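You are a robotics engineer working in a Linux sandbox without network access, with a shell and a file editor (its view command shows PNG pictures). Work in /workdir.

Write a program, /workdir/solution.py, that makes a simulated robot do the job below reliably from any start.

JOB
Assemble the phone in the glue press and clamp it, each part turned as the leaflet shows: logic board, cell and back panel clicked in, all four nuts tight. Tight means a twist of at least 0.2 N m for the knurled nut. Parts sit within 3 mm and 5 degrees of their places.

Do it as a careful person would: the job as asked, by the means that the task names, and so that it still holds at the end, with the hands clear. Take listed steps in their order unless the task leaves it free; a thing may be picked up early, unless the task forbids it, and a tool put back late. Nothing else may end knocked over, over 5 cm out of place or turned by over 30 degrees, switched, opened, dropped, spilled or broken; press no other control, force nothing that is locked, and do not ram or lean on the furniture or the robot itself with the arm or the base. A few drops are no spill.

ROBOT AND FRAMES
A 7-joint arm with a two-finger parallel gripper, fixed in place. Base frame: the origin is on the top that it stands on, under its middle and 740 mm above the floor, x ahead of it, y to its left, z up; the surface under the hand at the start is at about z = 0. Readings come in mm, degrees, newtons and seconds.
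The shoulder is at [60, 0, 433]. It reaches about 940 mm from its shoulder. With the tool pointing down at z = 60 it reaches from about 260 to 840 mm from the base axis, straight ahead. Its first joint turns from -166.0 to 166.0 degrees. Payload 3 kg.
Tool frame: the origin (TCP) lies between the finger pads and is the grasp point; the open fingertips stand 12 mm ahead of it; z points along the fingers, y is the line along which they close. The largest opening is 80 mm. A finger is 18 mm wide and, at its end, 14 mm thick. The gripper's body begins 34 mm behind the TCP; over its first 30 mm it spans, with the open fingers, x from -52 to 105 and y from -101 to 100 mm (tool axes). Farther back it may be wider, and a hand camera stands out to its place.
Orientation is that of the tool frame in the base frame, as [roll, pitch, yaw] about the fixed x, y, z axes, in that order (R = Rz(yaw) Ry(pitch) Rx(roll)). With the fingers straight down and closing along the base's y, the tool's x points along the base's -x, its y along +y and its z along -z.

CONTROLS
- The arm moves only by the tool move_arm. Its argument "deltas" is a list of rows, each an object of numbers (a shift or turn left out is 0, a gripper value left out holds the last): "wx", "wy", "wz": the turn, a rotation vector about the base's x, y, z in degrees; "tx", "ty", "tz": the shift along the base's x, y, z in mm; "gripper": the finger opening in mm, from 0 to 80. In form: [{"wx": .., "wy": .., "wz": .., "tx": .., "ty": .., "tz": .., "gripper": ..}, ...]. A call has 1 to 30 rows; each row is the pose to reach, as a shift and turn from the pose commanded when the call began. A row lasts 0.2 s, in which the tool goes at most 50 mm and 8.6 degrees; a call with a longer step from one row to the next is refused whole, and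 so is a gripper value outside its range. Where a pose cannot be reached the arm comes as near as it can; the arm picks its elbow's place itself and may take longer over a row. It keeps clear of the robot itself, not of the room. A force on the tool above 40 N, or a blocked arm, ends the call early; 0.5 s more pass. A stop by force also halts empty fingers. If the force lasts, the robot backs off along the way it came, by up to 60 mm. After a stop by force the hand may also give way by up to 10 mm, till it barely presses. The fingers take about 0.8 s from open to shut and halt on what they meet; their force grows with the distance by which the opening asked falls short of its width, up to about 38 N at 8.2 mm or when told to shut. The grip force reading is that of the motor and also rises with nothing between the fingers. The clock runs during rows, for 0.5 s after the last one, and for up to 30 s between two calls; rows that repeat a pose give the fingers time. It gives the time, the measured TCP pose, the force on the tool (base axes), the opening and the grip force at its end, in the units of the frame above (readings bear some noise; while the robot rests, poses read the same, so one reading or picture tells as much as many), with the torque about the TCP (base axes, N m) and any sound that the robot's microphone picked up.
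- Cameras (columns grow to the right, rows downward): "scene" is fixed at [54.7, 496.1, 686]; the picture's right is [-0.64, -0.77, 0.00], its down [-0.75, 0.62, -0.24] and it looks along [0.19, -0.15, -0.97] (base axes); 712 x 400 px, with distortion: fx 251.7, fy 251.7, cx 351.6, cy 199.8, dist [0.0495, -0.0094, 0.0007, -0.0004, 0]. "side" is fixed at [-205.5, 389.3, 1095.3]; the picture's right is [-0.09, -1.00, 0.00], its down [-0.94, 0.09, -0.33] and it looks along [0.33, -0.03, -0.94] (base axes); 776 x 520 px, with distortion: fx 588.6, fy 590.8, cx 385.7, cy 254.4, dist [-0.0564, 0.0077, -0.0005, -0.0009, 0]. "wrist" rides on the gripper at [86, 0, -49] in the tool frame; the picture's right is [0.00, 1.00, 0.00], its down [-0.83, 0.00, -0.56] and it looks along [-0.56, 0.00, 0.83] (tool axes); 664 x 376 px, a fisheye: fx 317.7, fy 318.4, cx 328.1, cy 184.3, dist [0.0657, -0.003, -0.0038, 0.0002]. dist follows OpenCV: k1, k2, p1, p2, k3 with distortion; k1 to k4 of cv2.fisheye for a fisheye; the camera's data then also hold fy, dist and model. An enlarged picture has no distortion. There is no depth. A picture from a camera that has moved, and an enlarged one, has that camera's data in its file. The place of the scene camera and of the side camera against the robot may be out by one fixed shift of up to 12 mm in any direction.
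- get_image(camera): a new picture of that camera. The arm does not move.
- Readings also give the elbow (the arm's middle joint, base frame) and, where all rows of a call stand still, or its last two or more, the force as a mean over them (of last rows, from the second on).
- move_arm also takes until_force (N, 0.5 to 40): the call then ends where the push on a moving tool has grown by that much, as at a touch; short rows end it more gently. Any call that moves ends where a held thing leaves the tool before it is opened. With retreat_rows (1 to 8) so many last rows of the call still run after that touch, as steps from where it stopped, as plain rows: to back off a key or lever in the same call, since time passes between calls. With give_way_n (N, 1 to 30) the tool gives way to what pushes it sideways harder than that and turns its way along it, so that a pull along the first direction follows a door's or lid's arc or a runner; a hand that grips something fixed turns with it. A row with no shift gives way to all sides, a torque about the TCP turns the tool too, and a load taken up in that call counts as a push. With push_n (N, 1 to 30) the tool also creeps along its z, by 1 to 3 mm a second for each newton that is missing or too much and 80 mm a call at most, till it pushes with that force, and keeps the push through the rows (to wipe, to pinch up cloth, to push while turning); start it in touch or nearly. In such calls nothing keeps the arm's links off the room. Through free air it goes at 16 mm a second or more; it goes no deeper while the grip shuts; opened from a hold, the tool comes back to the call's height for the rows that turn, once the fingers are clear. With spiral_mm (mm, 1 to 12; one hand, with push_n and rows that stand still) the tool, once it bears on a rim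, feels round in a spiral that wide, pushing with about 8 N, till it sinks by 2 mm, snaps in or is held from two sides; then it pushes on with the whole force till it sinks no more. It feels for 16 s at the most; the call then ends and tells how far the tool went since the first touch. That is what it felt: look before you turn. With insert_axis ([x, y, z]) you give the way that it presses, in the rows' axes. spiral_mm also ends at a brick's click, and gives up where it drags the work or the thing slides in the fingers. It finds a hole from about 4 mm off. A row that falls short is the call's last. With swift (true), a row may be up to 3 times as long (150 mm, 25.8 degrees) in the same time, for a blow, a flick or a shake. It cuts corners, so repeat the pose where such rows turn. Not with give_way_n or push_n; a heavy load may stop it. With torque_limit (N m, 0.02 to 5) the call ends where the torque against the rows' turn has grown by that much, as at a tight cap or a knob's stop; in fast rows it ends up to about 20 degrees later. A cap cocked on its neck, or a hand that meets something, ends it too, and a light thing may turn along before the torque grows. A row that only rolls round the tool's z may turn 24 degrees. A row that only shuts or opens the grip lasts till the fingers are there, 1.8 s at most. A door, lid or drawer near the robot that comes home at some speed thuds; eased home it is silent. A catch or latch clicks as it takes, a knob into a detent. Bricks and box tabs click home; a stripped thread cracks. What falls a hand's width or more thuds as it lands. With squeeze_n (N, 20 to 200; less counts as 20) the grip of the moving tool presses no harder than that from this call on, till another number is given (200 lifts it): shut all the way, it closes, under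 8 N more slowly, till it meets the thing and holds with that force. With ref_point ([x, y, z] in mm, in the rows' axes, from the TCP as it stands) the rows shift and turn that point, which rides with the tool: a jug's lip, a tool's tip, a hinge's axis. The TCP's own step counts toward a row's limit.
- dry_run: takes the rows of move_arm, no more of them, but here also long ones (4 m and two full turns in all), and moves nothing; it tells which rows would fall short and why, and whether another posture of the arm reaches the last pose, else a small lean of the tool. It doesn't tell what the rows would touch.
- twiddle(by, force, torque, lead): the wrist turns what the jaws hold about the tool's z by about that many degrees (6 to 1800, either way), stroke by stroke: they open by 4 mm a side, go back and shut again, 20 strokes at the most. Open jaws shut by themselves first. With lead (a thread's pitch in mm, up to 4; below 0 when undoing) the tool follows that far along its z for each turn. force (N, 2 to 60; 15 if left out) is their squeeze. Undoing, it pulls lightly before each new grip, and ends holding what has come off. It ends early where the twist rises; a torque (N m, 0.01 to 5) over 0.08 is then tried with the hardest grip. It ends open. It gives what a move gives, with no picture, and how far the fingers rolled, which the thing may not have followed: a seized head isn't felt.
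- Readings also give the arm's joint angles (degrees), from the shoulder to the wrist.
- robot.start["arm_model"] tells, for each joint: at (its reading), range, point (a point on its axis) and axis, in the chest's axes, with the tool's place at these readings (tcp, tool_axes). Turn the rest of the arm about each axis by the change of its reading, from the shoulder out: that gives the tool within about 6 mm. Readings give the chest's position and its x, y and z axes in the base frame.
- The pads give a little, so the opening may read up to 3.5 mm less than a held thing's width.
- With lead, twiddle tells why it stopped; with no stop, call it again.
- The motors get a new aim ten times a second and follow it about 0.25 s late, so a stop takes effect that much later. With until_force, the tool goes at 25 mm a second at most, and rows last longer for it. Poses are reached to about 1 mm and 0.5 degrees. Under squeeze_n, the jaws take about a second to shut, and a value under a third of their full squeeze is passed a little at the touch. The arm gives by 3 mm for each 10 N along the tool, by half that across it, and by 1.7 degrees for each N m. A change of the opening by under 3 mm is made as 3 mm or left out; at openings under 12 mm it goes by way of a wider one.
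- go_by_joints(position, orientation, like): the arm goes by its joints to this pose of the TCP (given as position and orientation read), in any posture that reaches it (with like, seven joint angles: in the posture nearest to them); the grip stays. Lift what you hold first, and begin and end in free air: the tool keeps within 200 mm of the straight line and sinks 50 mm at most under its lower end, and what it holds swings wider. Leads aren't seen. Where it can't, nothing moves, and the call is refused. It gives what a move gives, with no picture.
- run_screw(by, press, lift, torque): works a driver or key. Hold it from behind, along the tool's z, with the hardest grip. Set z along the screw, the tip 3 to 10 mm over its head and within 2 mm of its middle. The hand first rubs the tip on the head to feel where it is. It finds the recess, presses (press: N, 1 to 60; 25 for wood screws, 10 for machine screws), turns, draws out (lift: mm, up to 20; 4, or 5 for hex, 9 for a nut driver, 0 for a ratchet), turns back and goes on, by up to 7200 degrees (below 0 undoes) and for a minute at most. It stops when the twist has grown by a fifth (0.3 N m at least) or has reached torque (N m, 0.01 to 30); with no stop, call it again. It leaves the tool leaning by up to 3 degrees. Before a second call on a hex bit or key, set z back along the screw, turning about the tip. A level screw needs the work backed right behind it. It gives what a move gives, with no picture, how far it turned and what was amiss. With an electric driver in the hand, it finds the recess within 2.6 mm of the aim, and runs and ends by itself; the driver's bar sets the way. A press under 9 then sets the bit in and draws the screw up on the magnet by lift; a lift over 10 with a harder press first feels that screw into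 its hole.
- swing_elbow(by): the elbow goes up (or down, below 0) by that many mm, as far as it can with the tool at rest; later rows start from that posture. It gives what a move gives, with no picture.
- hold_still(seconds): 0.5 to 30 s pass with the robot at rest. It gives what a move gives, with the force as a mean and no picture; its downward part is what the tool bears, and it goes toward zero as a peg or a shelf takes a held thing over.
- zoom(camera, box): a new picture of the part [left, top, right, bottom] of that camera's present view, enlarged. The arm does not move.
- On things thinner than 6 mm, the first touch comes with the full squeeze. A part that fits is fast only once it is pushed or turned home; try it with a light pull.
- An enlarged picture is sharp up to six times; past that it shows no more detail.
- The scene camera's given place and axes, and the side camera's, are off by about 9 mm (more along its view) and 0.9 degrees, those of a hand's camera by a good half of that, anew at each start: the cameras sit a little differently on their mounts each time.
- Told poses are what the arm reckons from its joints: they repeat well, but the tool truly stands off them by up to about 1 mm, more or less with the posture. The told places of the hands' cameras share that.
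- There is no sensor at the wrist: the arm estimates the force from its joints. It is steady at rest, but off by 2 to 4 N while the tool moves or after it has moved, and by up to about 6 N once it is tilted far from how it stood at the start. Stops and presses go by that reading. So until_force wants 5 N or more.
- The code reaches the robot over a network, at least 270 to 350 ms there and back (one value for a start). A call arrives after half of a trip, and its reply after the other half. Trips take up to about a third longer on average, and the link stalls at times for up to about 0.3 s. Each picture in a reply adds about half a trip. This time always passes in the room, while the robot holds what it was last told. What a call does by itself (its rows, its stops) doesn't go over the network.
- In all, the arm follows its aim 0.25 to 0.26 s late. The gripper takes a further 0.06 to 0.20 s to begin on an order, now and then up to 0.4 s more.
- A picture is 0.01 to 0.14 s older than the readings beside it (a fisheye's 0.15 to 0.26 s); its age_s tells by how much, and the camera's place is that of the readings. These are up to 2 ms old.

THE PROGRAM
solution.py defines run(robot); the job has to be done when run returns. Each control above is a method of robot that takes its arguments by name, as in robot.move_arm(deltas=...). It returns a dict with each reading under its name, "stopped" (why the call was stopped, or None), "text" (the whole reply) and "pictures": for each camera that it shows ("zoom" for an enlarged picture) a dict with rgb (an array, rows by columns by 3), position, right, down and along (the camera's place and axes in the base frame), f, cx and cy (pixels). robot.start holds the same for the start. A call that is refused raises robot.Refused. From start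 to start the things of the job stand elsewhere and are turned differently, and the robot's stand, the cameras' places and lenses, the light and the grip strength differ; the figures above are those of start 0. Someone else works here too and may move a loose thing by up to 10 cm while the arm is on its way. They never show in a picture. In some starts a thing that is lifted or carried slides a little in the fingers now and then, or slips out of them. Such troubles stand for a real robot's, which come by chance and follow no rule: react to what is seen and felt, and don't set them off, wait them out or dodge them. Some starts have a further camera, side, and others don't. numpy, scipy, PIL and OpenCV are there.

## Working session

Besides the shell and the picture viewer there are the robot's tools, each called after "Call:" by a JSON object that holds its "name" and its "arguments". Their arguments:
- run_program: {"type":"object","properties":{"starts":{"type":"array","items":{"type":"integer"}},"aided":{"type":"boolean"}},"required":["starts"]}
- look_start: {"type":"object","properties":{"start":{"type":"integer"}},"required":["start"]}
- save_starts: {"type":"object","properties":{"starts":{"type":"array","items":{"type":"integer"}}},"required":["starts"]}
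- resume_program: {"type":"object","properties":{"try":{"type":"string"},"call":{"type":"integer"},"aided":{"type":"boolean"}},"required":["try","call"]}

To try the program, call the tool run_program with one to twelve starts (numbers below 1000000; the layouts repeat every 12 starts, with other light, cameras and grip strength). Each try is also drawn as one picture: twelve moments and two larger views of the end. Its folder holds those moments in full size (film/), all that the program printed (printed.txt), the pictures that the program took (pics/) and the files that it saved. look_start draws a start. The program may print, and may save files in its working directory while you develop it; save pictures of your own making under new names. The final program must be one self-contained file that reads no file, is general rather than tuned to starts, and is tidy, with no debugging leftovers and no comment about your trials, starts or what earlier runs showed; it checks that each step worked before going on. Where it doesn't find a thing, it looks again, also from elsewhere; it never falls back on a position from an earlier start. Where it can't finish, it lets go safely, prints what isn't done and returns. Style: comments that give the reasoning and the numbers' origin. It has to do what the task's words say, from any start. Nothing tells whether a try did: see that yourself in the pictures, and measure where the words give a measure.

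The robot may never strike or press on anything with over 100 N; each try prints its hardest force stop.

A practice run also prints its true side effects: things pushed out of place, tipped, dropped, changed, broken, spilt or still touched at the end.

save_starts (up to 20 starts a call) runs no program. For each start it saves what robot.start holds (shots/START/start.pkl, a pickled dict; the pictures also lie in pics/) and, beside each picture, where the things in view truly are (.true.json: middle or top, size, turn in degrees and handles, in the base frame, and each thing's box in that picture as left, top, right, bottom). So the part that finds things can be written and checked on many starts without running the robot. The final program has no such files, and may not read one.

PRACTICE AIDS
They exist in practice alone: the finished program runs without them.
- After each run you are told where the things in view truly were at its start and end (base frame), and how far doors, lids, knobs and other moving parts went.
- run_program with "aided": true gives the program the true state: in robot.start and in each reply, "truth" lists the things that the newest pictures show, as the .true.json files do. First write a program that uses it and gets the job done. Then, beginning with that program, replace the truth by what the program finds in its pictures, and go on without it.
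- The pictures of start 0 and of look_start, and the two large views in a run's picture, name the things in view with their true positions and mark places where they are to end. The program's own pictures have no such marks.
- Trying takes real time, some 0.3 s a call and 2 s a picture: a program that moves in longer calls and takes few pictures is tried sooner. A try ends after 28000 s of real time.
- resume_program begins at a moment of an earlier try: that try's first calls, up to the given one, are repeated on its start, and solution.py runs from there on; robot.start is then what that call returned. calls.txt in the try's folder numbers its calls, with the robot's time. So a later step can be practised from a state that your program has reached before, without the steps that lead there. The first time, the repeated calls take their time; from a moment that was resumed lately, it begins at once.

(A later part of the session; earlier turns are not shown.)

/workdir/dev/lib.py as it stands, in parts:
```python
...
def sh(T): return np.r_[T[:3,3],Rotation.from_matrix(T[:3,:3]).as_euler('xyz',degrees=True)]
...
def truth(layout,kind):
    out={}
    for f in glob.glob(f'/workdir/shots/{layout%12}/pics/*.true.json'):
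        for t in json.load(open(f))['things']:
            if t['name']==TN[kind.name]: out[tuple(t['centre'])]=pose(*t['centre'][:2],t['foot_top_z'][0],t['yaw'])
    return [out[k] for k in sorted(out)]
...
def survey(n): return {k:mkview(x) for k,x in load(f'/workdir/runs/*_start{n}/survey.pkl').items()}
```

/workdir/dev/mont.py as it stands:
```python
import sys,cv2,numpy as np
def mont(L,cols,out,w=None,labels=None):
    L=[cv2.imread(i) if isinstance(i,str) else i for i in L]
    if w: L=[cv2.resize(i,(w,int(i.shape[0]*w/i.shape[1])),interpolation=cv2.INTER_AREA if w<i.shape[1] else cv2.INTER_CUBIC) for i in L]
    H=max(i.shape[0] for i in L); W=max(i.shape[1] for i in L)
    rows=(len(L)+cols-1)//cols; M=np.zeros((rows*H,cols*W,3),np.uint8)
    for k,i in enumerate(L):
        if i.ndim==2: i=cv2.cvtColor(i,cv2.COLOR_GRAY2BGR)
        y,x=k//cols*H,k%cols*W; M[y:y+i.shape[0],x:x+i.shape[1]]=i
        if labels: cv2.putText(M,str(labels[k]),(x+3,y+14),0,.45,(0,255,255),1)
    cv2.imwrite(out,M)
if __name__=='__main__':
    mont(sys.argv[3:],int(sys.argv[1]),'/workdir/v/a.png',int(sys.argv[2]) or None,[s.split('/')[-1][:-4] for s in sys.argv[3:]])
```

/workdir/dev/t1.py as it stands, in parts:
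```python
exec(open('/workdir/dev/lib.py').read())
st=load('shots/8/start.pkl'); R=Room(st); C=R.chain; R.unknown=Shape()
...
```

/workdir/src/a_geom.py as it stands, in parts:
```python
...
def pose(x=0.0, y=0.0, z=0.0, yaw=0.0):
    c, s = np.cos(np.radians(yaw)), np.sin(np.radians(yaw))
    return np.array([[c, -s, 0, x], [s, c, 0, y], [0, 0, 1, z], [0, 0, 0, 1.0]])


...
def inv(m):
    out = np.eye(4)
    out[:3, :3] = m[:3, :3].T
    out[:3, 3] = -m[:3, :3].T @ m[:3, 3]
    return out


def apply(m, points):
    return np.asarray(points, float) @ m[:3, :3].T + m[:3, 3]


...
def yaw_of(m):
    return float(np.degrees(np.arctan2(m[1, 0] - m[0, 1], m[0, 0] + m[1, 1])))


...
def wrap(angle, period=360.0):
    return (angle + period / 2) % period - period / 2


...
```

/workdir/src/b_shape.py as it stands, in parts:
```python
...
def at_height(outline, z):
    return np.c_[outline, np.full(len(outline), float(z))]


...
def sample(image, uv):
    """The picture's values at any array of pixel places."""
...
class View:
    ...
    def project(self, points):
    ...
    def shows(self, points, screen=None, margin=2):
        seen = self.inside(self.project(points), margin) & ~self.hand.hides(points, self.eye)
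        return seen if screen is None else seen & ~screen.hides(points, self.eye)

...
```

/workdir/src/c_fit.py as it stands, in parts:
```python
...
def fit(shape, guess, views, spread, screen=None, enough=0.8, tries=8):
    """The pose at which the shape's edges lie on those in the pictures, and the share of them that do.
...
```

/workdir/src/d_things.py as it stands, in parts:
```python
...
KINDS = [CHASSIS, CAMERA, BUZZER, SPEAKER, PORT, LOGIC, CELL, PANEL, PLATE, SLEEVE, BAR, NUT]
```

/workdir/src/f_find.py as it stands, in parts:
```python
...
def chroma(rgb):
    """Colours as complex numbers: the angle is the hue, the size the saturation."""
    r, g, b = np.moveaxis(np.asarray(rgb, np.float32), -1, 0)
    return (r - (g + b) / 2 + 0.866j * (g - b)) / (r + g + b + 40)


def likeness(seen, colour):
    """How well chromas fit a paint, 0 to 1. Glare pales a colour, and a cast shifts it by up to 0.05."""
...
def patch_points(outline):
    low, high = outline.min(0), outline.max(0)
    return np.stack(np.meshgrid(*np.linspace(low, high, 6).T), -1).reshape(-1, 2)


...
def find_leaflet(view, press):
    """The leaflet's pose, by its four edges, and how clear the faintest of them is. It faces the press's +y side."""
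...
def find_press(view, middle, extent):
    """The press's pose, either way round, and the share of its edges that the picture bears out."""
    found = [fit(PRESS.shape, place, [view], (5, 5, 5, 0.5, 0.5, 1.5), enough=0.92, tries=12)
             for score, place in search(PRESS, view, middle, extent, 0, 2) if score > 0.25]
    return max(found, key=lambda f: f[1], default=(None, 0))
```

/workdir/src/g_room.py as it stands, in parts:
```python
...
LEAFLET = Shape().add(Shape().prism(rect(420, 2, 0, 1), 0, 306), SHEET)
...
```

Call:
{"name": "run_program", "arguments": {"starts": [0,1,2,3,4,5,6,7,8,9,10,11], "aided": true}}

```text
start 0: the program ran to its end; ended at 63 s after 34 calls; force stops 0; side effects: none; picture: runs/017_start0/film.png
truly, at the start (base frame, mm): phone chassis middle [252.0, 654.0, 20.0], turned -77.0 degrees; rear camera middle [97.0, 659.0, 18.0], turned -77.0 degrees; buzzer motor middle [111.0, 600.0, 18.0], turned -77.0 degrees; ringer speaker middle [151.0, 671.0, 18.0], turned -77.0 degrees; port board middle [169.0, 614.0, 18.0], turned -77.0 degrees; pressure plate middle [351.0, 190.0, 21.0], turned -90.0 degrees; clamp bar middle [228.0, 230.0, 21.0], turned -90.0 degrees; clamp bar middle [228.0, 160.0, 21.0], turned -90.0 degrees; stop sleeve middle [326.0, -76.0, 12.0], turned 137.0 degrees; stop sleeve middle [296.0, 285.0, 12.0], turned 148.0 degrees; stop sleeve middle [299.0, 123.0, 20.0], turned 136.0 degrees; stop sleeve middle [65.0, 328.0, 12.0], turned 145.0 degrees; logic board middle [86.0, 728.0, 18.0], turned -77.0 degrees; pouch cell middle [79.0, 803.0, 18.0], turned -77.0 degrees; back panel middle [216.0, 809.0, 17.0], turned -77.0 degrees; knurled nut middle [51.0, 241.0, 7.0],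 turned 12.0 degrees
truly, at the end (base frame, mm): phone chassis middle [252.0, 654.0, 20.0], turned -77.0 degrees; rear camera middle [97.0, 659.0, 18.0], turned -77.0 degrees; buzzer motor middle [111.0, 600.0, 18.0], turned -77.0 degrees; ringer speaker middle [151.0, 671.0, 18.0], turned -77.0 degrees; port board middle [169.0, 614.0, 18.0], turned -77.0 degrees; pressure plate middle [351.0, 190.0, 21.0], turned -90.0 degrees; clamp bar middle [228.0, 230.0, 21.0], turned -90.0 degrees; clamp bar middle [228.0, 160.0, 21.0], turned -90.0 degrees; stop sleeve middle [326.0, -76.0, 12.0], turned 137.0 degrees; stop sleeve middle [296.0, 285.0, 12.0], turned 148.0 degrees; stop sleeve middle [299.0, 123.0, 20.0], turned 136.0 degrees; stop sleeve middle [65.0, 328.0, 12.0], turned 145.0 degrees; logic board middle [86.0, 728.0, 18.0], turned -77.0 degrees; pouch cell middle [79.0, 803.0, 18.0], turned -77.0 degrees; back panel middle [216.0, 809.0, 17.0], turned -77.0 degrees; knurled nut middle [51.0, 241.0, 7.0], turned 12.0 degrees
leaflet 0.73 [  4.  236.    0.    0.    0.    0.5] [230.  36.]
[-180.  -90.    0. -150.] [0.96 0.88 0.67 0.96] [231.51 399.52   0.02  -0.02   0.09 -90.08] [ 5.81 -3.39  1.04 -0.14 -0.22 -0.39] 0.9
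True

start 1: the program ran to its end; ended at 57 s after 33 calls; force stops 0; side effects: none; picture: runs/017_start1/film.png
truly, at the start (base frame, mm): phone chassis middle [682.0, 224.0, 20.0], turned -138.0 degrees; rear camera middle [611.0, 363.0, 18.0], turned -138.0 degrees; buzzer motor middle [567.0, 323.0, 18.0], turned -138.0 degrees; ringer speaker middle [648.0, 322.0, 18.0], turned -138.0 degrees; port board middle [607.0, 278.0, 18.0], turned -138.0 degrees; pressure plate middle [383.0, -114.0, 21.0], turned -135.0 degrees; clamp bar middle [324.0, 2.0, 21.0], turned -135.0 degrees; clamp bar middle [274.0, -48.0, 21.0], turned -135.0 degrees; stop sleeve middle [308.0, -391.0, 12.0], turned -63.0 degrees; stop sleeve middle [324.0, -354.0, 12.0], turned 73.0 degrees; stop sleeve middle [225.0, -216.0, 20.0], turned 83.0 degrees; stop sleeve middle [509.0, -56.0, 12.0], turned 39.0 degrees; logic board middle [667.0, 406.0, 18.0], turned -138.0 degrees; pouch cell middle [729.0, 448.0, 18.0], turned -138.0 degrees; back panel middle [801.0, 331.0, 17.0], turned -138.0 degrees; knurled nut middle [374.0, 216.0, 7.0], turned 47.0 degrees
truly, at the end (base frame, mm): phone chassis middle [682.0, 224.0, 20.0], turned -138.0 degrees; rear camera middle [611.0, 363.0, 18.0], turned -138.0 degrees; buzzer motor middle [567.0, 323.0, 18.0], turned -138.0 degrees; ringer speaker middle [648.0, 322.0, 18.0], turned -138.0 degrees; port board middle [607.0, 278.0, 18.0], turned -138.0 degrees; pressure plate middle [383.0, -114.0, 21.0], turned -135.0 degrees; clamp bar middle [324.0, 2.0, 21.0], turned -135.0 degrees; clamp bar middle [274.0, -48.0, 21.0], turned -135.0 degrees; stop sleeve middle [308.0, -391.0, 12.0], turned -63.0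 degrees; stop sleeve middle [324.0, -354.0, 12.0], turned 73.0 degrees; stop sleeve middle [225.0, -216.0, 20.0], turned 83.0 degrees; stop sleeve middle [509.0, -56.0, 12.0], turned 39.0 degrees; logic board middle [667.0, 406.0, 18.0], turned -138.0 degrees; pouch cell middle [729.0, 448.0, 18.0], turned -138.0 degrees; back panel middle [801.0, 331.0, 17.0], turned -138.0 degrees; knurled nut middle [374.0, 216.0, 7.0], turned 47.0 degrees
leaflet 0.55 [-84. 216.   0.   0.   0.   2.] [245.  45.]
[-90.   0. 150. -30.] [0.99 0.96 0.94 0.97] [ 446.66  119.24   -0.      0.03    0.02 -134.92] [ 3.23 -3.56 -2.41  0.03 -0.06  0.12] 0.5
True

start 2: the program ran to its end; ended at 53 s after 33 calls; force stops 0; side effects: none; picture: runs/017_start2/film.png
truly, at the start (base frame, mm): phone chassis middle [652.0, -318.0, 20.0], turned -174.0 degrees; rear camera middle [675.0, -165.0, 18.0], turned -174.0 degrees; buzzer motor middle [616.0, -171.0, 18.0], turned -174.0 degrees; ringer speaker middle [681.0, -219.0, 18.0], turned -174.0 degrees; port board middle [622.0, -231.0, 18.0], turned -174.0 degrees; pressure plate middle [240.0, -351.0, 21.0], turned 180.0 degrees; clamp bar middle [280.0, -228.0, 21.0], turned 180.0 degrees; clamp bar middle [210.0, -228.0, 21.0], turned 180.0 degrees; stop sleeve middle [391.0, -130.0, 12.0], turned 85.0 degrees; stop sleeve middle [113.0, -368.0, 20.0], turned 128.0 degrees; stop sleeve middle [384.0, -80.0, 12.0], turned 74.0 degrees; stop sleeve middle [193.0, -539.0, 12.0], turned -15.0 degrees; logic board middle [745.0, -162.0, 18.0], turned -174.0 degrees; pouch cell middle [821.0, -164.0, 18.0], turned -174.0 degrees; back panel middle [811.0, -301.0, 17.0], turned -174.0 degrees; knurled nut middle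 [211.0, -423.0, 7.0], turned 32.0 degrees
truly, at the end (base frame, mm): phone chassis middle [652.0, -318.0, 20.0], turned -174.0 degrees; rear camera middle [675.0, -165.0, 18.0], turned -174.0 degrees; buzzer motor middle [616.0, -171.0, 18.0], turned -174.0 degrees; ringer speaker middle [681.0, -219.0, 18.0], turned -174.0 degrees; port board middle [622.0, -231.0, 18.0], turned -174.0 degrees; pressure plate middle [240.0, -351.0, 21.0], turned 180.0 degrees; clamp bar middle [280.0, -228.0, 21.0], turned 180.0 degrees; clamp bar middle [210.0, -228.0, 21.0], turned 180.0 degrees; stop sleeve middle [391.0, -130.0, 12.0], turned 85.0 degrees; stop sleeve middle [113.0, -368.0, 20.0], turned 128.0 degrees; stop sleeve middle [384.0, -80.0, 12.0], turned 74.0 degrees; stop sleeve middle [193.0, -539.0, 12.0], turned -15.0 degrees; logic board middle [745.0, -162.0, 18.0], turned -174.0 degrees; pouch cell middle [821.0, -164.0, 18.0], turned -174.0 degrees; back panel middle [811.0, -301.0, 17.0], turned -174.0 degrees; knurled nut middle [211.0, -423.0, 7.0], turned 32.0 degrees
leaflet 0.6 [-20.  236.    0.    0.    0.    3.5] [ 40. 145.]
[180.  90. 120. 150.] [0.49 0.96 0.93 0.95] [ 451.24 -228.49    0.03   -0.04   -0.04 -179.62] [ 3.36  2.12  7.7   0.4   0.2  -0.15] 3.12
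True

start 3: the program ran to its end; ended at 58 s after 33 calls; force stops 0; side effects: none; picture: runs/017_start3/film.png
truly, at the start (base frame, mm): phone chassis middle [616.0, 286.0, 20.0], turned -146.0 degrees; rear camera middle [567.0, 433.0, 18.0], turned -146.0 degrees; buzzer motor middle [517.0, 400.0, 18.0], turned -146.0 degrees; ringer speaker middle [597.0, 387.0, 18.0], turned -146.0 degrees; port board middle [550.0, 350.0, 18.0], turned -146.0 degrees; pressure plate middle [383.0, -114.0, 21.0], turned -135.0 degrees; clamp bar middle [324.0, 1.0, 21.0], turned -135.0 degrees; clamp bar middle [274.0, -48.0, 21.0], turned -135.0 degrees; stop sleeve middle [349.0, 204.0, 12.0], turned -115.0 degrees; stop sleeve middle [415.0, -351.0, 12.0], turned 114.0 degrees; stop sleeve middle [516.0, -71.0, 12.0], turned 146.0 degrees; stop sleeve middle [221.0, -69.0, 20.0], turned 25.0 degrees; logic board middle [628.0, 467.0, 18.0], turned -146.0 degrees; pouch cell middle [696.0, 500.0, 18.0], turned -146.0 degrees; back panel middle [750.0, 374.0, 17.0], turned -146.0 degrees; knurled nut middle [158.0, -316.0, 7.0], turned 125.0 degrees
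truly, at the end (base frame, mm): phone chassis middle [616.0, 286.0, 20.0], turned -146.0 degrees; rear camera middle [567.0, 433.0, 18.0], turned -146.0 degrees; buzzer motor middle [517.0, 400.0, 18.0], turned -146.0 degrees; ringer speaker middle [597.0, 387.0, 18.0], turned -146.0 degrees; port board middle [550.0, 350.0, 18.0], turned -146.0 degrees; pressure plate middle [383.0, -114.0, 21.0], turned -135.0 degrees; clamp bar middle [324.0, 1.0, 21.0], turned -135.0 degrees; clamp bar middle [274.0, -48.0, 21.0], turned -135.0 degrees; stop sleeve middle [349.0, 204.0, 12.0], turned -115.0 degrees; stop sleeve middle [415.0, -351.0, 12.0], turned 114.0 degrees; stop sleeve middle [516.0, -71.0, 12.0], turned 146.0 degrees; stop sleeve middle [221.0, -69.0, 20.0], turned 25.0 degrees; logic board middle [628.0, 467.0, 18.0], turned -146.0 degrees; pouch cell middle [696.0, 500.0, 18.0], turned -146.0 degrees; back panel middle [750.0, 374.0, 17.0], turned -146.0 degrees; knurled nut middle [158.0, -316.0, 7.0], turned 125.0 degrees
leaflet 0.47 [ 64. 244.   0.   0.   0.   2.] [244.  36.]
[ 180.   90. -120.  -30.] [0.95 0.95 0.99 0.98] [ 446.72  120.45   -0.04    0.01   -0.   -134.73] [ -2.54  -0.23 -11.92  -0.24   0.01  -0.84] 0.36
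True

start 4: the program ran to its end; ended at 64 s after 33 calls; force stops 0; side effects: none; picture: runs/017_start4/film.png
truly, at the start (base frame, mm): phone chassis middle [657.0, -341.0, 20.0], turned -159.0 degrees; rear camera middle [641.0, -186.0, 18.0], turned -159.0 degrees; buzzer motor middle [585.0, -207.0, 18.0], turned -159.0 degrees; ringer speaker middle [660.0, -237.0, 18.0], turned -159.0 degrees; port board middle [606.0, -263.0, 18.0], turned -159.0 degrees; pressure plate middle [161.0, -348.0, 21.0], turned 180.0 degrees; clamp bar middle [202.0, -226.0, 21.0], turned 180.0 degrees; clamp bar middle [132.0, -225.0, 21.0], turned 180.0 degrees; stop sleeve middle [274.0, -124.0, 12.0], turned 56.0 degrees; stop sleeve middle [169.0, -425.0, 12.0], turned -84.0 degrees; stop sleeve middle [413.0, -364.0, 12.0], turned -153.0 degrees; stop sleeve middle [342.0, -418.0, 12.0], turned -36.0 degrees; logic board middle [708.0, -166.0, 18.0], turned -159.0 degrees; pouch cell middle [782.0, -149.0, 18.0], turned -159.0 degrees; back panel middle [806.0, -284.0, 17.0], turned -159.0 degrees; knurled nut middle [213.0, -74.0, 7.0], turned 2.0 degrees
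truly, at the end (base frame, mm): phone chassis middle [657.0, -341.0, 20.0], turned -159.0 degrees; rear camera middle [641.0, -186.0, 18.0], turned -159.0 degrees; buzzer motor middle [585.0, -207.0, 18.0], turned -159.0 degrees; ringer speaker middle [660.0, -237.0, 18.0], turned -159.0 degrees; port board middle [606.0, -263.0, 18.0], turned -159.0 degrees; pressure plate middle [161.0, -348.0, 21.0], turned 180.0 degrees; clamp bar middle [202.0, -226.0, 21.0], turned 180.0 degrees; clamp bar middle [132.0, -225.0, 21.0], turned 180.0 degrees; stop sleeve middle [274.0, -124.0, 12.0], turned 56.0 degrees; stop sleeve middle [169.0, -425.0, 12.0], turned -84.0 degrees; stop sleeve middle [413.0, -364.0, 12.0], turned -153.0 degrees; stop sleeve middle [342.0, -418.0, 12.0], turned -36.0 degrees; logic board middle [708.0, -166.0, 18.0], turned -159.0 degrees; pouch cell middle [782.0, -149.0, 18.0], turned -159.0 degrees; back panel middle [806.0, -284.0, 17.0], turned -159.0 degrees; knurled nut middle [213.0, -74.0, 7.0], turned 2.0 degrees
leaflet 0.67 [-48. 244.   0.   0.   0.   2.] [ 19. 137.]
[180.  90. -90.  30.] [0.87 0.94 0.86 0.91] [ 399.08 -231.58   -0.03   -0.     -0.06  179.94] [-3.35  0.75 -2.55 -0.07 -0.05 -0.15] 0.46
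True

start 5: the program ran to its end; ended at 57 s after 33 calls; force stops 0; side effects: none; picture: runs/017_start5/film.png
truly, at the start (base frame, mm): phone chassis middle [723.0, 246.0, 20.0], turned -114.0 degrees; rear camera middle [603.0, 344.0, 18.0], turned -114.0 degrees; buzzer motor middle [578.0, 289.0, 18.0], turned -114.0 degrees; ringer speaker middle [653.0, 321.0, 18.0], turned -114.0 degrees; port board middle [633.0, 264.0, 18.0], turned -114.0 degrees; pressure plate middle [386.0, -116.0, 21.0], turned -136.0 degrees; clamp bar middle [329.0, 0.0, 21.0], turned -136.0 degrees; clamp bar middle [279.0, -48.0, 21.0], turned -136.0 degrees; stop sleeve middle [396.0, -222.0, 12.0], turned 25.0 degrees; stop sleeve middle [165.0, 48.0, 12.0], turned -55.0 degrees; stop sleeve middle [269.0, -84.0, 20.0], turned 42.0 degrees; stop sleeve middle [289.0, -141.0, 20.0], turned -154.0 degrees; logic board middle [636.0, 405.0, 18.0], turned -114.0 degrees; pouch cell middle [676.0, 470.0, 18.0], turned -114.0 degrees; back panel middle [789.0, 392.0, 17.0], turned -114.0 degrees; knurled nut middle [239.0, 136.0, 7.0], turned -165.0 degrees
truly, at the end (base frame, mm): phone chassis middle [723.0, 246.0, 20.0], turned -114.0 degrees; rear camera middle [603.0, 344.0, 18.0], turned -114.0 degrees; buzzer motor middle [578.0, 289.0, 18.0], turned -114.0 degrees; ringer speaker middle [653.0, 321.0, 18.0], turned -114.0 degrees; port board middle [633.0, 264.0, 18.0], turned -114.0 degrees; pressure plate middle [386.0, -116.0, 21.0], turned -136.0 degrees; clamp bar middle [329.0, 0.0, 21.0], turned -136.0 degrees; clamp bar middle [279.0, -48.0, 21.0], turned -136.0 degrees; stop sleeve middle [396.0, -222.0, 12.0], turned 25.0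 degrees; stop sleeve middle [165.0, 48.0, 12.0], turned -55.0 degrees; stop sleeve middle [269.0, -84.0, 20.0], turned 42.0 degrees; stop sleeve middle [289.0, -141.0, 20.0], turned -154.0 degrees; logic board middle [636.0, 405.0, 18.0], turned -114.0 degrees; pouch cell middle [676.0, 470.0, 18.0], turned -114.0 degrees; back panel middle [789.0, 392.0, 17.0], turned -114.0 degrees; knurled nut middle [239.0, 136.0, 7.0], turned -165.0 degrees
leaflet 0.35 [-44.  220.    0.    0.    0.    0.5] [ 34. 209.]
[-90.   0. 150. -30.] [0.99 0.98 0.92 0.98] [ 446.71  119.53   -0.04   -0.01    0.02 -135.38] [  0.07  -0.78 -14.73   0.2   -0.12  -0.56] 0.44
True

start 6: the program ran to its end; ended at 59 s after 33 calls; force stops 0; side effects: none; picture: runs/017_start6/film.png
truly, at the start (base frame, mm): phone chassis middle [723.0, 216.0, 20.0], turned -111.0 degrees; rear camera middle [598.0, 307.0, 18.0], turned -111.0 degrees; buzzer motor middle [576.0, 252.0, 18.0], turned -111.0 degrees; ringer speaker middle [649.0, 287.0, 18.0], turned -111.0 degrees; port board middle [632.0, 230.0, 18.0], turned -111.0 degrees; pressure plate middle [380.0, -97.0, 21.0], turned -133.0 degrees; clamp bar middle [317.0, 16.0, 21.0], turned -133.0 degrees; clamp bar middle [269.0, -35.0, 21.0], turned -133.0 degrees; stop sleeve middle [494.0, -50.0, 12.0], turned -67.0 degrees; stop sleeve middle [444.0, -171.0, 12.0], turned -44.0 degrees; stop sleeve middle [476.0, -5.0, 12.0], turned -92.0 degrees; stop sleeve middle [167.0, -271.0, 12.0], turned -39.0 degrees; logic board middle [628.0, 371.0, 18.0], turned -111.0 degrees; pouch cell middle [664.0, 437.0, 18.0], turned -111.0 degrees; back panel middle [781.0, 365.0, 17.0], turned -111.0 degrees; knurled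 nut middle [282.0, -206.0, 15.0], turned 157.0 degrees
truly, at the end (base frame, mm): phone chassis middle [723.0, 216.0, 20.0], turned -111.0 degrees; rear camera middle [598.0, 307.0, 18.0], turned -111.0 degrees; buzzer motor middle [576.0, 252.0, 18.0], turned -111.0 degrees; ringer speaker middle [649.0, 287.0, 18.0], turned -111.0 degrees; port board middle [632.0, 230.0, 18.0], turned -111.0 degrees; pressure plate middle [380.0, -97.0, 21.0], turned -133.0 degrees; clamp bar middle [317.0, 16.0, 21.0], turned -133.0 degrees; clamp bar middle [269.0, -35.0, 21.0], turned -133.0 degrees; stop sleeve middle [494.0, -50.0, 12.0], turned -67.0 degrees; stop sleeve middle [444.0, -171.0, 12.0], turned -44.0 degrees; stop sleeve middle [476.0, -5.0, 12.0], turned -92.0 degrees; stop sleeve middle [167.0, -271.0, 12.0], turned -39.0 degrees; logic board middle [628.0, 371.0, 18.0], turned -111.0 degrees; pouch cell middle [664.0, 437.0, 18.0], turned -111.0 degrees; back panel middle [781.0, 365.0, 17.0], turned -111.0 degrees; knurled nut middle [282.0, -206.0, 15.0], turned 157.0 degrees
leaflet 0.55 [-12. 232.   0.   0.   0.   2.] [202.  45.]
[-90.   0. 150. -30.] [0.91 0.97 0.94 0.95] [ 445.59  119.89   -0.05    0.03   -0.02 -134.98] [ 2.61  1.33 -8.59 -0.1  -0.2   0.32] 0.38
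True

start 7: the program ran to its end; ended at 64 s after 34 calls; force stops 0; side effects: none; picture: runs/017_start7/film.png
truly, at the start (base frame, mm): phone chassis middle [369.0, 43.0, 20.0], turned -93.0 degrees; rear camera middle [221.0, 92.0, 18.0], turned -93.0 degrees; buzzer motor middle [218.0, 32.0, 18.0], turned -93.0 degrees; ringer speaker middle [276.0, 89.0, 18.0], turned -93.0 degrees; port board middle [278.0, 28.0, 18.0], turned -93.0 degrees; pressure plate middle [256.0, -460.0, 21.0], turned -105.0 degrees; clamp bar middle [147.0, -390.0, 21.0], turned -105.0 degrees; clamp bar middle [129.0, -458.0, 21.0], turned -105.0 degrees; stop sleeve middle [412.0, -558.0, 12.0], turned 34.0 degrees; stop sleeve middle [392.0, -244.0, 12.0], turned 152.0 degrees; stop sleeve middle [328.0, -296.0, 12.0], turned 104.0 degrees; stop sleeve middle [181.0, -434.0, 20.0], turned 59.0 degrees; logic board middle [230.0, 161.0, 18.0], turned -93.0 degrees; pouch cell middle [245.0, 236.0, 18.0], turned -93.0 degrees; back panel middle [378.0, 203.0, 17.0], turned -93.0 degrees; knurled nut middle [418.0, -705.0, 7.0], turned -102.0 degrees
truly, at the end (base frame, mm): phone chassis middle [369.0, 43.0, 20.0], turned -93.0 degrees; rear camera middle [221.0, 92.0, 18.0], turned -93.0 degrees; buzzer motor middle [218.0, 32.0, 18.0], turned -93.0 degrees; ringer speaker middle [276.0, 89.0, 18.0], turned -93.0 degrees; port board middle [278.0, 28.0, 18.0], turned -93.0 degrees; pressure plate middle [256.0, -460.0, 21.0], turned -105.0 degrees; clamp bar middle [147.0, -390.0, 21.0], turned -105.0 degrees; clamp bar middle [129.0, -458.0, 21.0], turned -105.0 degrees; stop sleeve middle [412.0, -558.0, 12.0], turned 34.0 degrees;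 stop sleeve middle [392.0, -244.0, 12.0], turned 152.0 degrees; stop sleeve middle [328.0, -296.0, 12.0], turned 104.0 degrees; stop sleeve middle [181.0, -434.0, 20.0], turned 59.0 degrees; logic board middle [230.0, 161.0, 18.0], turned -93.0 degrees; pouch cell middle [245.0, 236.0, 18.0], turned -93.0 degrees; back panel middle [378.0, 203.0, 17.0], turned -93.0 degrees; knurled nut middle [418.0, -705.0, 7.0], turned -102.0 degrees
leaflet 0.69 [  4.  232.    0.    0.    0.   -2.5] [171.  34.]
[-180.   60.  -90.    0.] [0.94 0.95 0.87 0.99] [ 231.81 -200.96   -0.03    0.03    0.    -89.8 ] [ 0.59 -0.03 -4.16  0.01 -0.07 -0.27] 0.45
True

start 8: the program ran to its end; ended at 64 s after 36 calls; force stops 0; side effects: none; picture: runs/017_start8/film.png
truly, at the start (base frame, mm): phone chassis middle [371.0, 118.0, 20.0], turned -80.0 degrees; rear camera middle [216.0, 133.0, 18.0], turned -80.0 degrees; buzzer motor middle [226.0, 73.0, 18.0], turned -80.0 degrees; ringer speaker middle [271.0, 142.0, 18.0], turned -80.0 degrees; port board middle [285.0, 83.0, 18.0], turned -80.0 degrees; pressure plate middle [241.0, -304.0, 21.0], turned -95.0 degrees; clamp bar middle [122.0, -254.0, 21.0], turned -95.0 degrees; clamp bar middle [116.0, -323.0, 21.0], turned -95.0 degrees; stop sleeve middle [404.0, -514.0, 12.0], turned -70.0 degrees; stop sleeve middle [412.0, -65.0, 12.0], turned -33.0 degrees; stop sleeve middle [497.0, -519.0, 12.0], turned 47.0 degrees; stop sleeve middle [239.0, -388.0, 20.0], turned -140.0 degrees; logic board middle [210.0, 202.0, 18.0], turned -80.0 degrees; pouch cell middle [207.0, 278.0, 18.0], turned -80.0 degrees; back panel middle [344.0, 276.0, 17.0], turned -80.0 degrees; knurled nut middle [318.0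, -543.0, 7.0], turned 177.0 degrees
truly, at the end (base frame, mm): phone chassis middle [371.0, 118.0, 20.0], turned -80.0 degrees; rear camera middle [216.0, 133.0, 18.0], turned -80.0 degrees; buzzer motor middle [226.0, 73.0, 18.0], turned -80.0 degrees; ringer speaker middle [271.0, 142.0, 18.0], turned -80.0 degrees; port board middle [285.0, 83.0, 18.0], turned -80.0 degrees; pressure plate middle [241.0, -304.0, 21.0], turned -95.0 degrees; clamp bar middle [122.0, -254.0, 21.0], turned -95.0 degrees; clamp bar middle [116.0, -323.0, 21.0], turned -95.0 degrees; stop sleeve middle [404.0, -514.0, 12.0], turned -70.0 degrees; stop sleeve middle [412.0, -65.0, 12.0], turned -33.0 degrees; stop sleeve middle [497.0, -519.0, 12.0], turned 47.0 degrees; stop sleeve middle [239.0, -388.0, 20.0], turned -140.0 degrees; logic board middle [210.0, 202.0, 18.0], turned -80.0 degrees; pouch cell middle [207.0, 278.0, 18.0], turned -80.0 degrees; back panel middle [344.0, 276.0, 17.0], turned -80.0 degrees; knurled nut middle [318.0, -543.0, 7.0], turned 177.0 degrees
leaflet 0.72 [ 48. 224.   0.   0.   0.   2.] [250.  48.]
[-60.  30. 150.  90.] [0.98 0.96 0.87 0.95] [230.65 -99.66  -0.02   0.02   0.06 -90.1 ] [-3.03  1.09 -2.04 -0.04 -0.24  0.07] 0.36
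True

start 9: the program ran to its end; ended at 56 s after 33 calls; force stops 0; side effects: none; picture: runs/017_start9/film.png
truly, at the start (base frame, mm): phone chassis middle [713.0, -267.0, 20.0], turned -166.0 degrees; rear camera middle [716.0, -112.0, 18.0], turned -166.0 degrees; buzzer motor middle [658.0, -126.0, 18.0], turned -166.0 degrees; ringer speaker middle [729.0, -165.0, 18.0], turned -166.0 degrees; port board middle [672.0, -184.0, 18.0], turned -166.0 degrees; pressure plate middle [240.0, -351.0, 21.0], turned 180.0 degrees; clamp bar middle [280.0, -228.0, 21.0], turned 180.0 degrees; clamp bar middle [210.0, -228.0, 21.0], turned 180.0 degrees; stop sleeve middle [466.0, -385.0, 12.0], turned -150.0 degrees; stop sleeve middle [495.0, -83.0, 12.0], turned 56.0 degrees; stop sleeve middle [-36.0, -203.0, 12.0], turned 164.0 degrees; stop sleeve middle [515.0, -350.0, 12.0], turned -122.0 degrees; logic board middle [785.0, -100.0, 18.0], turned -166.0 degrees; pouch cell middle [860.0, -92.0, 18.0], turned -166.0 degrees; back panel middle [868.0, -229.0, 17.0], turned -166.0 degrees; knurled nut middle [18.0, -520.0, 7.0], turned -76.0 degrees
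truly, at the end (base frame, mm): phone chassis middle [713.0, -267.0, 20.0], turned -166.0 degrees; rear camera middle [716.0, -112.0, 18.0], turned -166.0 degrees; buzzer motor middle [658.0, -126.0, 18.0], turned -166.0 degrees; ringer speaker middle [729.0, -165.0, 18.0], turned -166.0 degrees; port board middle [672.0, -184.0, 18.0], turned -166.0 degrees; pressure plate middle [240.0, -351.0, 21.0], turned 180.0 degrees; clamp bar middle [280.0, -228.0, 21.0], turned 180.0 degrees; clamp bar middle [210.0, -228.0, 21.0], turned 180.0 degrees; stop sleeve middle [466.0, -385.0, 12.0], turned -150.0 degrees; stop sleeve middle [495.0, -83.0, 12.0], turned 56.0 degrees; stop sleeve middle [-36.0, -203.0, 12.0], turned 164.0 degrees; stop sleeve middle [515.0, -350.0, 12.0], turned -122.0 degrees; logic board middle [785.0, -100.0, 18.0], turned -166.0 degrees; pouch cell middle [860.0, -92.0, 18.0], turned -166.0 degrees; back panel middle [868.0, -229.0, 17.0], turned -166.0 degrees; knurled nut middle [18.0, -520.0, 7.0], turned -76.0 degrees
leaflet 0.49 [ 76. 236.   0.   0.   0.  -1.] [ 23. 125.]
[180.  90. 120. 150.] [0.51 0.97 0.93 0.52] [ 452.85 -227.75    0.05   -0.05   -0.    179.8 ] [ 5.71 -4.89  4.57  0.1   0.49  0.17] 2.02
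True

start 10: the program ran to its end; ended at 54 s after 33 calls; force stops 0; side effects: none; picture: runs/017_start10/film.png
truly, at the start (base frame, mm): phone chassis middle [646.0, -262.0, 20.0], turned 177.0 degrees; rear camera middle [692.0, -114.0, 18.0], turned 177.0 degrees; buzzer motor middle [633.0, -112.0, 18.0], turned 177.0 degrees; ringer speaker middle [690.0, -169.0, 18.0], turned 177.0 degrees; port board middle [630.0, -171.0, 18.0], turned 177.0 degrees; pressure plate middle [200.0, -338.0, 21.0], turned 178.0 degrees; clamp bar middle [244.0, -216.0, 21.0], turned 178.0 degrees; clamp bar middle [174.0, -214.0, 21.0], turned 178.0 degrees; stop sleeve middle [342.0, -329.0, 12.0], turned 112.0 degrees; stop sleeve middle [337.0, -286.0, 12.0], turned 37.0 degrees; stop sleeve middle [379.0, -377.0, 12.0], turned 62.0 degrees; stop sleeve middle [133.0, -195.0, 20.0], turned 44.0 degrees; logic board middle [762.0, -123.0, 18.0], turned 177.0 degrees; pouch cell middle [837.0, -136.0, 18.0], turned 177.0 degrees; back panel middle [805.0, -270.0, 17.0], turned 177.0 degrees; knurled nut middle [295.0, -81.0, 7.0], turned -39.0 degrees
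truly, at the end (base frame, mm): phone chassis middle [646.0, -262.0, 20.0], turned 177.0 degrees; rear camera middle [692.0, -114.0, 18.0], turned 177.0 degrees; buzzer motor middle [633.0, -112.0, 18.0], turned 177.0 degrees; ringer speaker middle [690.0, -169.0, 18.0], turned 177.0 degrees; port board middle [630.0, -171.0, 18.0], turned 177.0 degrees; pressure plate middle [200.0, -338.0, 21.0], turned 178.0 degrees; clamp bar middle [244.0, -216.0, 21.0], turned 178.0 degrees; clamp bar middle [174.0, -214.0, 21.0], turned 178.0 degrees; stop sleeve middle [342.0, -329.0, 12.0], turned 112.0 degrees; stop sleeve middle [337.0, -286.0, 12.0], turned 37.0 degrees; stop sleeve middle [379.0, -377.0, 12.0], turned 62.0 degrees; stop sleeve middle [133.0, -195.0, 20.0], turned 44.0 degrees; logic board middle [762.0, -123.0, 18.0], turned 177.0 degrees; pouch cell middle [837.0, -136.0, 18.0], turned 177.0 degrees; back panel middle [805.0, -270.0, 17.0], turned 177.0 degrees; knurled nut middle [295.0, -81.0, 7.0], turned -39.0 degrees
leaflet 0.74 [  4.  220.    0.    0.    0.    0.5] [ 26. 110.]
[180.  90. 120. -60.] [0.94 0.97 0.94 0.93] [ 449.31 -231.01   -0.04   -0.03   -0.08  179.93] [-5.43  5.32 -2.61 -0.05 -0.3  -0.05] 0.36
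True

start 11: the program ran to its end; ended at 55 s after 33 calls; force stops 0; side effects: none; picture: runs/017_start11/film.png
truly, at the start (base frame, mm): phone chassis middle [608.0, 250.0, 20.0], turned -135.0 degrees; rear camera middle [530.0, 385.0, 18.0], turned -135.0 degrees; buzzer motor middle [488.0, 342.0, 18.0], turned -135.0 degrees; ringer speaker middle [569.0, 346.0, 18.0], turned -135.0 degrees; port board middle [530.0, 300.0, 18.0], turned -135.0 degrees; pressure plate middle [383.0, -114.0, 21.0], turned -135.0 degrees; clamp bar middle [324.0, 2.0, 21.0], turned -135.0 degrees; clamp bar middle [274.0, -48.0, 21.0], turned -135.0 degrees; stop sleeve middle [313.0, 144.0, 12.0], turned -78.0 degrees; stop sleeve middle [404.0, -166.0, 12.0], turned 12.0 degrees; stop sleeve middle [523.0, 3.0, 12.0], turned 21.0 degrees; stop sleeve middle [315.0, 60.0, 20.0], turned -103.0 degrees; logic board middle [583.0, 431.0, 18.0], turned -135.0 degrees; pouch cell middle [643.0, 477.0, 18.0], turned -135.0 degrees; back panel middle [721.0, 363.0, 17.0], turned -135.0 degrees; knurled nut middle [276.0, -290.0, 8.0], turned -54.0 degrees
truly, at the end (base frame, mm): phone chassis middle [608.0, 250.0, 20.0], turned -135.0 degrees; rear camera middle [530.0, 385.0, 18.0], turned -135.0 degrees; buzzer motor middle [488.0, 342.0, 18.0], turned -135.0 degrees; ringer speaker middle [569.0, 346.0, 18.0], turned -135.0 degrees; port board middle [530.0, 300.0, 18.0], turned -135.0 degrees; pressure plate middle [383.0, -114.0, 21.0], turned -135.0 degrees; clamp bar middle [324.0, 2.0, 21.0], turned -135.0 degrees; clamp bar middle [274.0, -48.0, 21.0], turned -135.0 degrees; stop sleeve middle [313.0, 144.0, 12.0], turned -78.0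 degrees; stop sleeve middle [404.0, -166.0, 12.0], turned 12.0 degrees; stop sleeve middle [523.0, 3.0, 12.0], turned 21.0 degrees; stop sleeve middle [315.0, 60.0, 20.0], turned -103.0 degrees; logic board middle [583.0, 431.0, 18.0], turned -135.0 degrees; pouch cell middle [643.0, 477.0, 18.0], turned -135.0 degrees; back panel middle [721.0, 363.0, 17.0], turned -135.0 degrees; knurled nut middle [276.0, -290.0, 8.0], turned -54.0 degrees
leaflet 0.66 [104. 208.   0.   0.   0.  -1.] [197.  39.]
[-90.   0. 150. -30.] [0.95 0.96 0.94 0.95] [ 445.9   120.22    0.     -0.01   -0.   -134.91] [ 3.16  0.72  0.65  0.42  0.45 -0.02] 0.3
True
```

```bash
cd /workdir
python3 - <<'E'
exec(open('/workdir/dev/lib.py').read())
for n in range(12):
    S=survey(n); v=S['top']; T,s=find_press(v,S['P'][:3,3],320); T=T@pose(yaw=180*(abs(wrap(yaw_of(T)-yaw_of(S['P'])))>90)); T=pose(*T[:3,3],yaw_of(T))
    v=S['leaf']; a,L=find_leaflet(v,T); 
    v.camera=v.told@S['fix']; b,L2=find_leaflet(v,S['P']); L3,c=fit(LEAFLET,L2,[v],(4,4,1,.3,.1,1))
    print(n,round(s,2),round(a,2),sh(inv(T)@L)[[0,1,5]],round(b,2),sh(inv(S['P'])@L2)[[0,1,5]],round(c,2),sh(inv(S['P'])@L3))
E
cat > dev/t2.py <<'E'
exec(open('/workdir/dev/lib.py').read())
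# colours of the paint patches at true poses
for kind in KINDS:
  for outline,colour in kind.paint:
    cs=[]
    for n in range(12):
        S=SV.setdefault(n,survey(n)) if 'SV' in globals() else (SV:={n:survey(n)})[n]
        for T in truth(n,kind):
            for v in S['scan']:
                p=apply(T,at_height(patch_points(outline),kind.top-.5))
                if v.shows(p,None,10).all(): cs.append(np.median(sample(v.rgb,v.project(p)),0))
    cs=np.array(cs); c=chroma(cs); l=likeness(c,colour)
    print(f'{kind.name:14s}',colour,np.median(cs,0).round(),'hue',np.percentile(np.degrees(np.angle(c/chroma(colour) if abs(chroma(colour))>.01 else c)),[5,50,95]).round(),'sat',np.percentile(abs(c),[5,50,95]).round(2),'want',round(float(abs(chroma(colour))),2),'lum',np.percentile(cs.mean(1),[5,50,95]).round(),'like',np.percentile(l,[5,20,50]).round(2))
E
python3 dev/t2.py
```

```text
0 0.9 0.76 [  4.  236.    0.5] 0.74 [  4.  240.    0.5] 0.8 [  7.78 237.47   2.04  -0.25   0.01   0.85]
1 0.96 0.58 [-88. 220.   2.] 0.59 [-88. 216.   2.] 0.69 [-88.97 215.52   1.44  -0.43   0.09   1.43]
2 0.93 0.82 [-20.  232.    3.5] 0.74 [-24.  236.    3.5] 0.8 [-23.46 232.6    1.32  -0.9    0.09   2.86]
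3 0.94 0.74 [ 60.  244.    0.5] 0.73 [ 64.  240.    0.5] 0.9 [ 66.39 240.67   1.23  -0.46   0.37   1.12]
4 0.89 0.68 [-48. 244.   2.] 0.74 [-44. 240.   2.] 0.83 [-42.12 239.14   1.02  -0.72  -0.03   2.41]
5 0.91 0.78 [-48. 228.   2.] 0.76 [-48. 228.   2.] 0.72 [-47.82 227.97   0.84  -0.53   0.36   2.14]
6 0.95 0.74 [-16.  232.    0.5] 0.73 [-20.  232.    0.5] 0.71 [-17.74 231.7    1.1   -0.62   0.43   0.92]
7 0.95 0.75 [  0.  236.   -2.5] 0.78 [  0.  232.   -2.5] 0.75 [  0.59 231.23   1.95  -0.25   0.22  -2.74]
8 0.95 0.74 [ 40.  224.    0.5] 0.74 [ 40.  224.    0.5] 0.79 [ 46.8  222.27   2.39  -0.24   0.34   2.01]
9 0.93 0.63 [ 72. 232.  -1.] 0.66 [ 68.  236.    0.5] 0.86 [ 67.77 235.49   1.62  -0.52   0.01   0.23]
10 0.93 0.77 [  4.  220.    0.5] 0.72 [ 16.  220.    0.5] 0.84 [ 16.13 217.14   0.85  -0.79   0.01   0.86]
11 0.92 0.64 [108.  208.    0.5] 0.62 [104. 204.  -1.] 0.74 [104.19 202.36   3.16  -0.57   0.31  -0.26]
chassis        (220, 115, 30) [209. 114.  36.] hue [-3.  1.  3.] sat [0.24 0.36 0.43] want 0.41 lum [ 82. 122. 152.] like [0.98 0.99 1.  ]
chassis        (128, 128, 128) [55. 54. 52.] hue [-158.   31.  107.] sat [0.   0.01 0.03] want 0.0 lum [28. 54. 80.] like [0.92 0.95 0.99]
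chassis        (128, 128, 128) [54. 52. 51.] hue [-161.   27.   94.] sat [0.   0.01 0.03] want 0.0 lum [28. 51. 74.] like [0.93 0.96 0.99]
camera         (170, 130, 30) [144. 120.  70.] hue [-5.  0. 14.] sat [0.07 0.18 0.24] want 0.34 lum [ 58. 118. 213.] like [0.06 0.38 0.99]
camera         (170, 130, 30) [118. 110.  82.] hue [-8.  0. 23.] sat [0.01 0.14 0.23] want 0.34 lum [ 51. 105. 189.] like [0.   0.03 0.7 ]
camera         (170, 130, 30) [124. 114.  77.] hue [-4.  0. 19.] sat [0.02 0.14 0.24] want 0.34 lum [ 55. 112. 174.] like [0.01 0.08 0.62]
camera         (170, 130, 30) [125. 119.  78.] hue [-4.  1. 76.] sat [0.01 0.17 0.22] want 0.34 lum [ 58. 114. 208.] like [0.   0.2  0.96]
camera         (128, 128, 128) [54. 54. 53.] hue [-138.  -30.   69.] sat [0.01 0.03 0.11] want 0.0 lum [ 32.  53. 110.] like [0.42 0.84 0.94]
buzzer         (128, 128, 128) [178. 175. 165.] hue [-148.   42.   53.] sat [0.01 0.02 0.04] want 0.0 lum [ 88. 173. 230.] like [0.9  0.95 0.98]
speaker        (180, 30, 25) [169.  63.  57.] hue [-4.  0.  3.] sat [0.04 0.32 0.41] want 0.55 lum [ 60.  96. 176.] like [0.   0.01 0.99]
speaker        (180, 30, 25) [179.  64.  57.] hue [-3.  0.  2.] sat [0.09 0.34 0.42] want 0.55 lum [ 63. 104. 178.] like [0.01 0.3  1.  ]
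speaker        (128, 128, 128) [56. 54. 52.] hue [-130.    0.   30.] sat [0.01 0.02 0.05] want 0.0 lum [ 33.  55. 158.] like [0.83 0.9  0.98]
port board     (45, 90, 160) [ 54.  77. 115.] hue [-0.  4.  7.] sat [0.06 0.17 0.25] want 0.3 lum [ 48.  84. 152.] like [0.08 0.6  0.99]
port board     (45, 90, 160) [ 54.  78. 126.] hue [0. 4. 9.] sat [0.05 0.22 0.28] want 0.3 lum [ 48.  87. 177.] like [0.06 0.86 0.98]
port board     (128, 128, 128) [55. 57. 60.] hue [-150. -120.  180.] sat [0.   0.01 0.07] want 0.0 lum [29. 58. 79.] like [0.72 0.92 0.99]
port board     (128, 128, 128) [176. 172. 167.] hue [-137.   37.   49.] sat [0.   0.02 0.05] want 0.0 lum [ 78. 171. 235.] like [0.83 0.92 0.98]
logic board    (20, 110, 50) [ 68. 111.  80.] hue [-33.  -0.  10.] sat [0.04 0.11 0.17] want 0.36 lum [ 51.  82. 171.] like [0.   0.02 0.21]
logic board    (20, 110, 50) [ 57. 100.  72.] hue [-52.  -1.  19.] sat [0.02 0.12 0.16] want 0.36 lum [ 50.  74. 205.] like [0.   0.05 0.35]
logic board    (128, 128, 128) [208. 204. 198.] hue [-72.  37.  62.] sat [0.   0.02 0.05] want 0.0 lum [134. 202. 254.] like [0.87 0.92 0.98]
logic board    (220, 115, 30) [218. 149.  96.] hue [-6. -3. 27.] sat [0.04 0.23 0.26] want 0.41 lum [ 79. 158. 234.] like [0.   0.61 0.97]
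cell           (170, 130, 30) [243. 204.  94.] hue [-6. -0. 16.] sat [0.13 0.21 0.34] want 0.34 lum [ 97. 186. 222.] like [0.39 0.73 0.97]
cell           (128, 128, 128) [95. 94. 92.] hue [-139.    7.  122.] sat [0.   0.01 0.03] want 0.0 lum [ 50.  95. 171.] like [0.95 0.97 0.99]
back panel     (15, 130, 125) [ 61. 154. 147.] hue [-7. -2.  0.] sat [0.15 0.23 0.26] want 0.36 lum [ 89. 125. 146.] like [0.57 0.86 0.99]
back panel     (15, 130, 125) [ 55. 141. 137.] hue [-6. -2.  0.] sat [0.18 0.24 0.26] want 0.36 lum [ 86. 113. 144.] like [0.89 0.96 0.99]
back panel     (128, 128, 128) [60. 57. 56.] hue [-143.   34.  162.] sat [0.   0.02 0.06] want 0.0 lum [ 26.  57. 103.] like [0.8  0.95 0.97]
pressure plate (190, 180, 145) [167. 161. 137.] hue [-8. -2.  4.] sat [0.05 0.06 0.09] want 0.07 lum [134. 156. 189.] like [0.98 0.99 1.  ]
sleeve         (128, 128, 128) [158. 156. 146.] hue [ 37.  49. 138.] sat [0.01 0.02 0.05] want 0.0 lum [107. 153. 192.] like [0.82 0.92 0.97]
bar            (180, 30, 25) [128.  28.  23.] hue [-1.  1.  2.] sat [0.42 0.46 0.49] want 0.55 lum [ 31.  58. 129.] like [0.99 1.   1.  ]
nut            (170, 130, 30) [101.  74.  20.] hue [-4. -1.  6.] sat [0.25 0.3  0.33] want 0.34 lum [ 46.  64. 180.] like [0.94 0.98 1.  ]
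nut            (170, 130, 30) [102.  74.  20.] hue [-4. -1.  6.] sat [0.25 0.3  0.33] want 0.34 lum [ 46.  65. 179.] like [0.93 0.98 1.  ]
```

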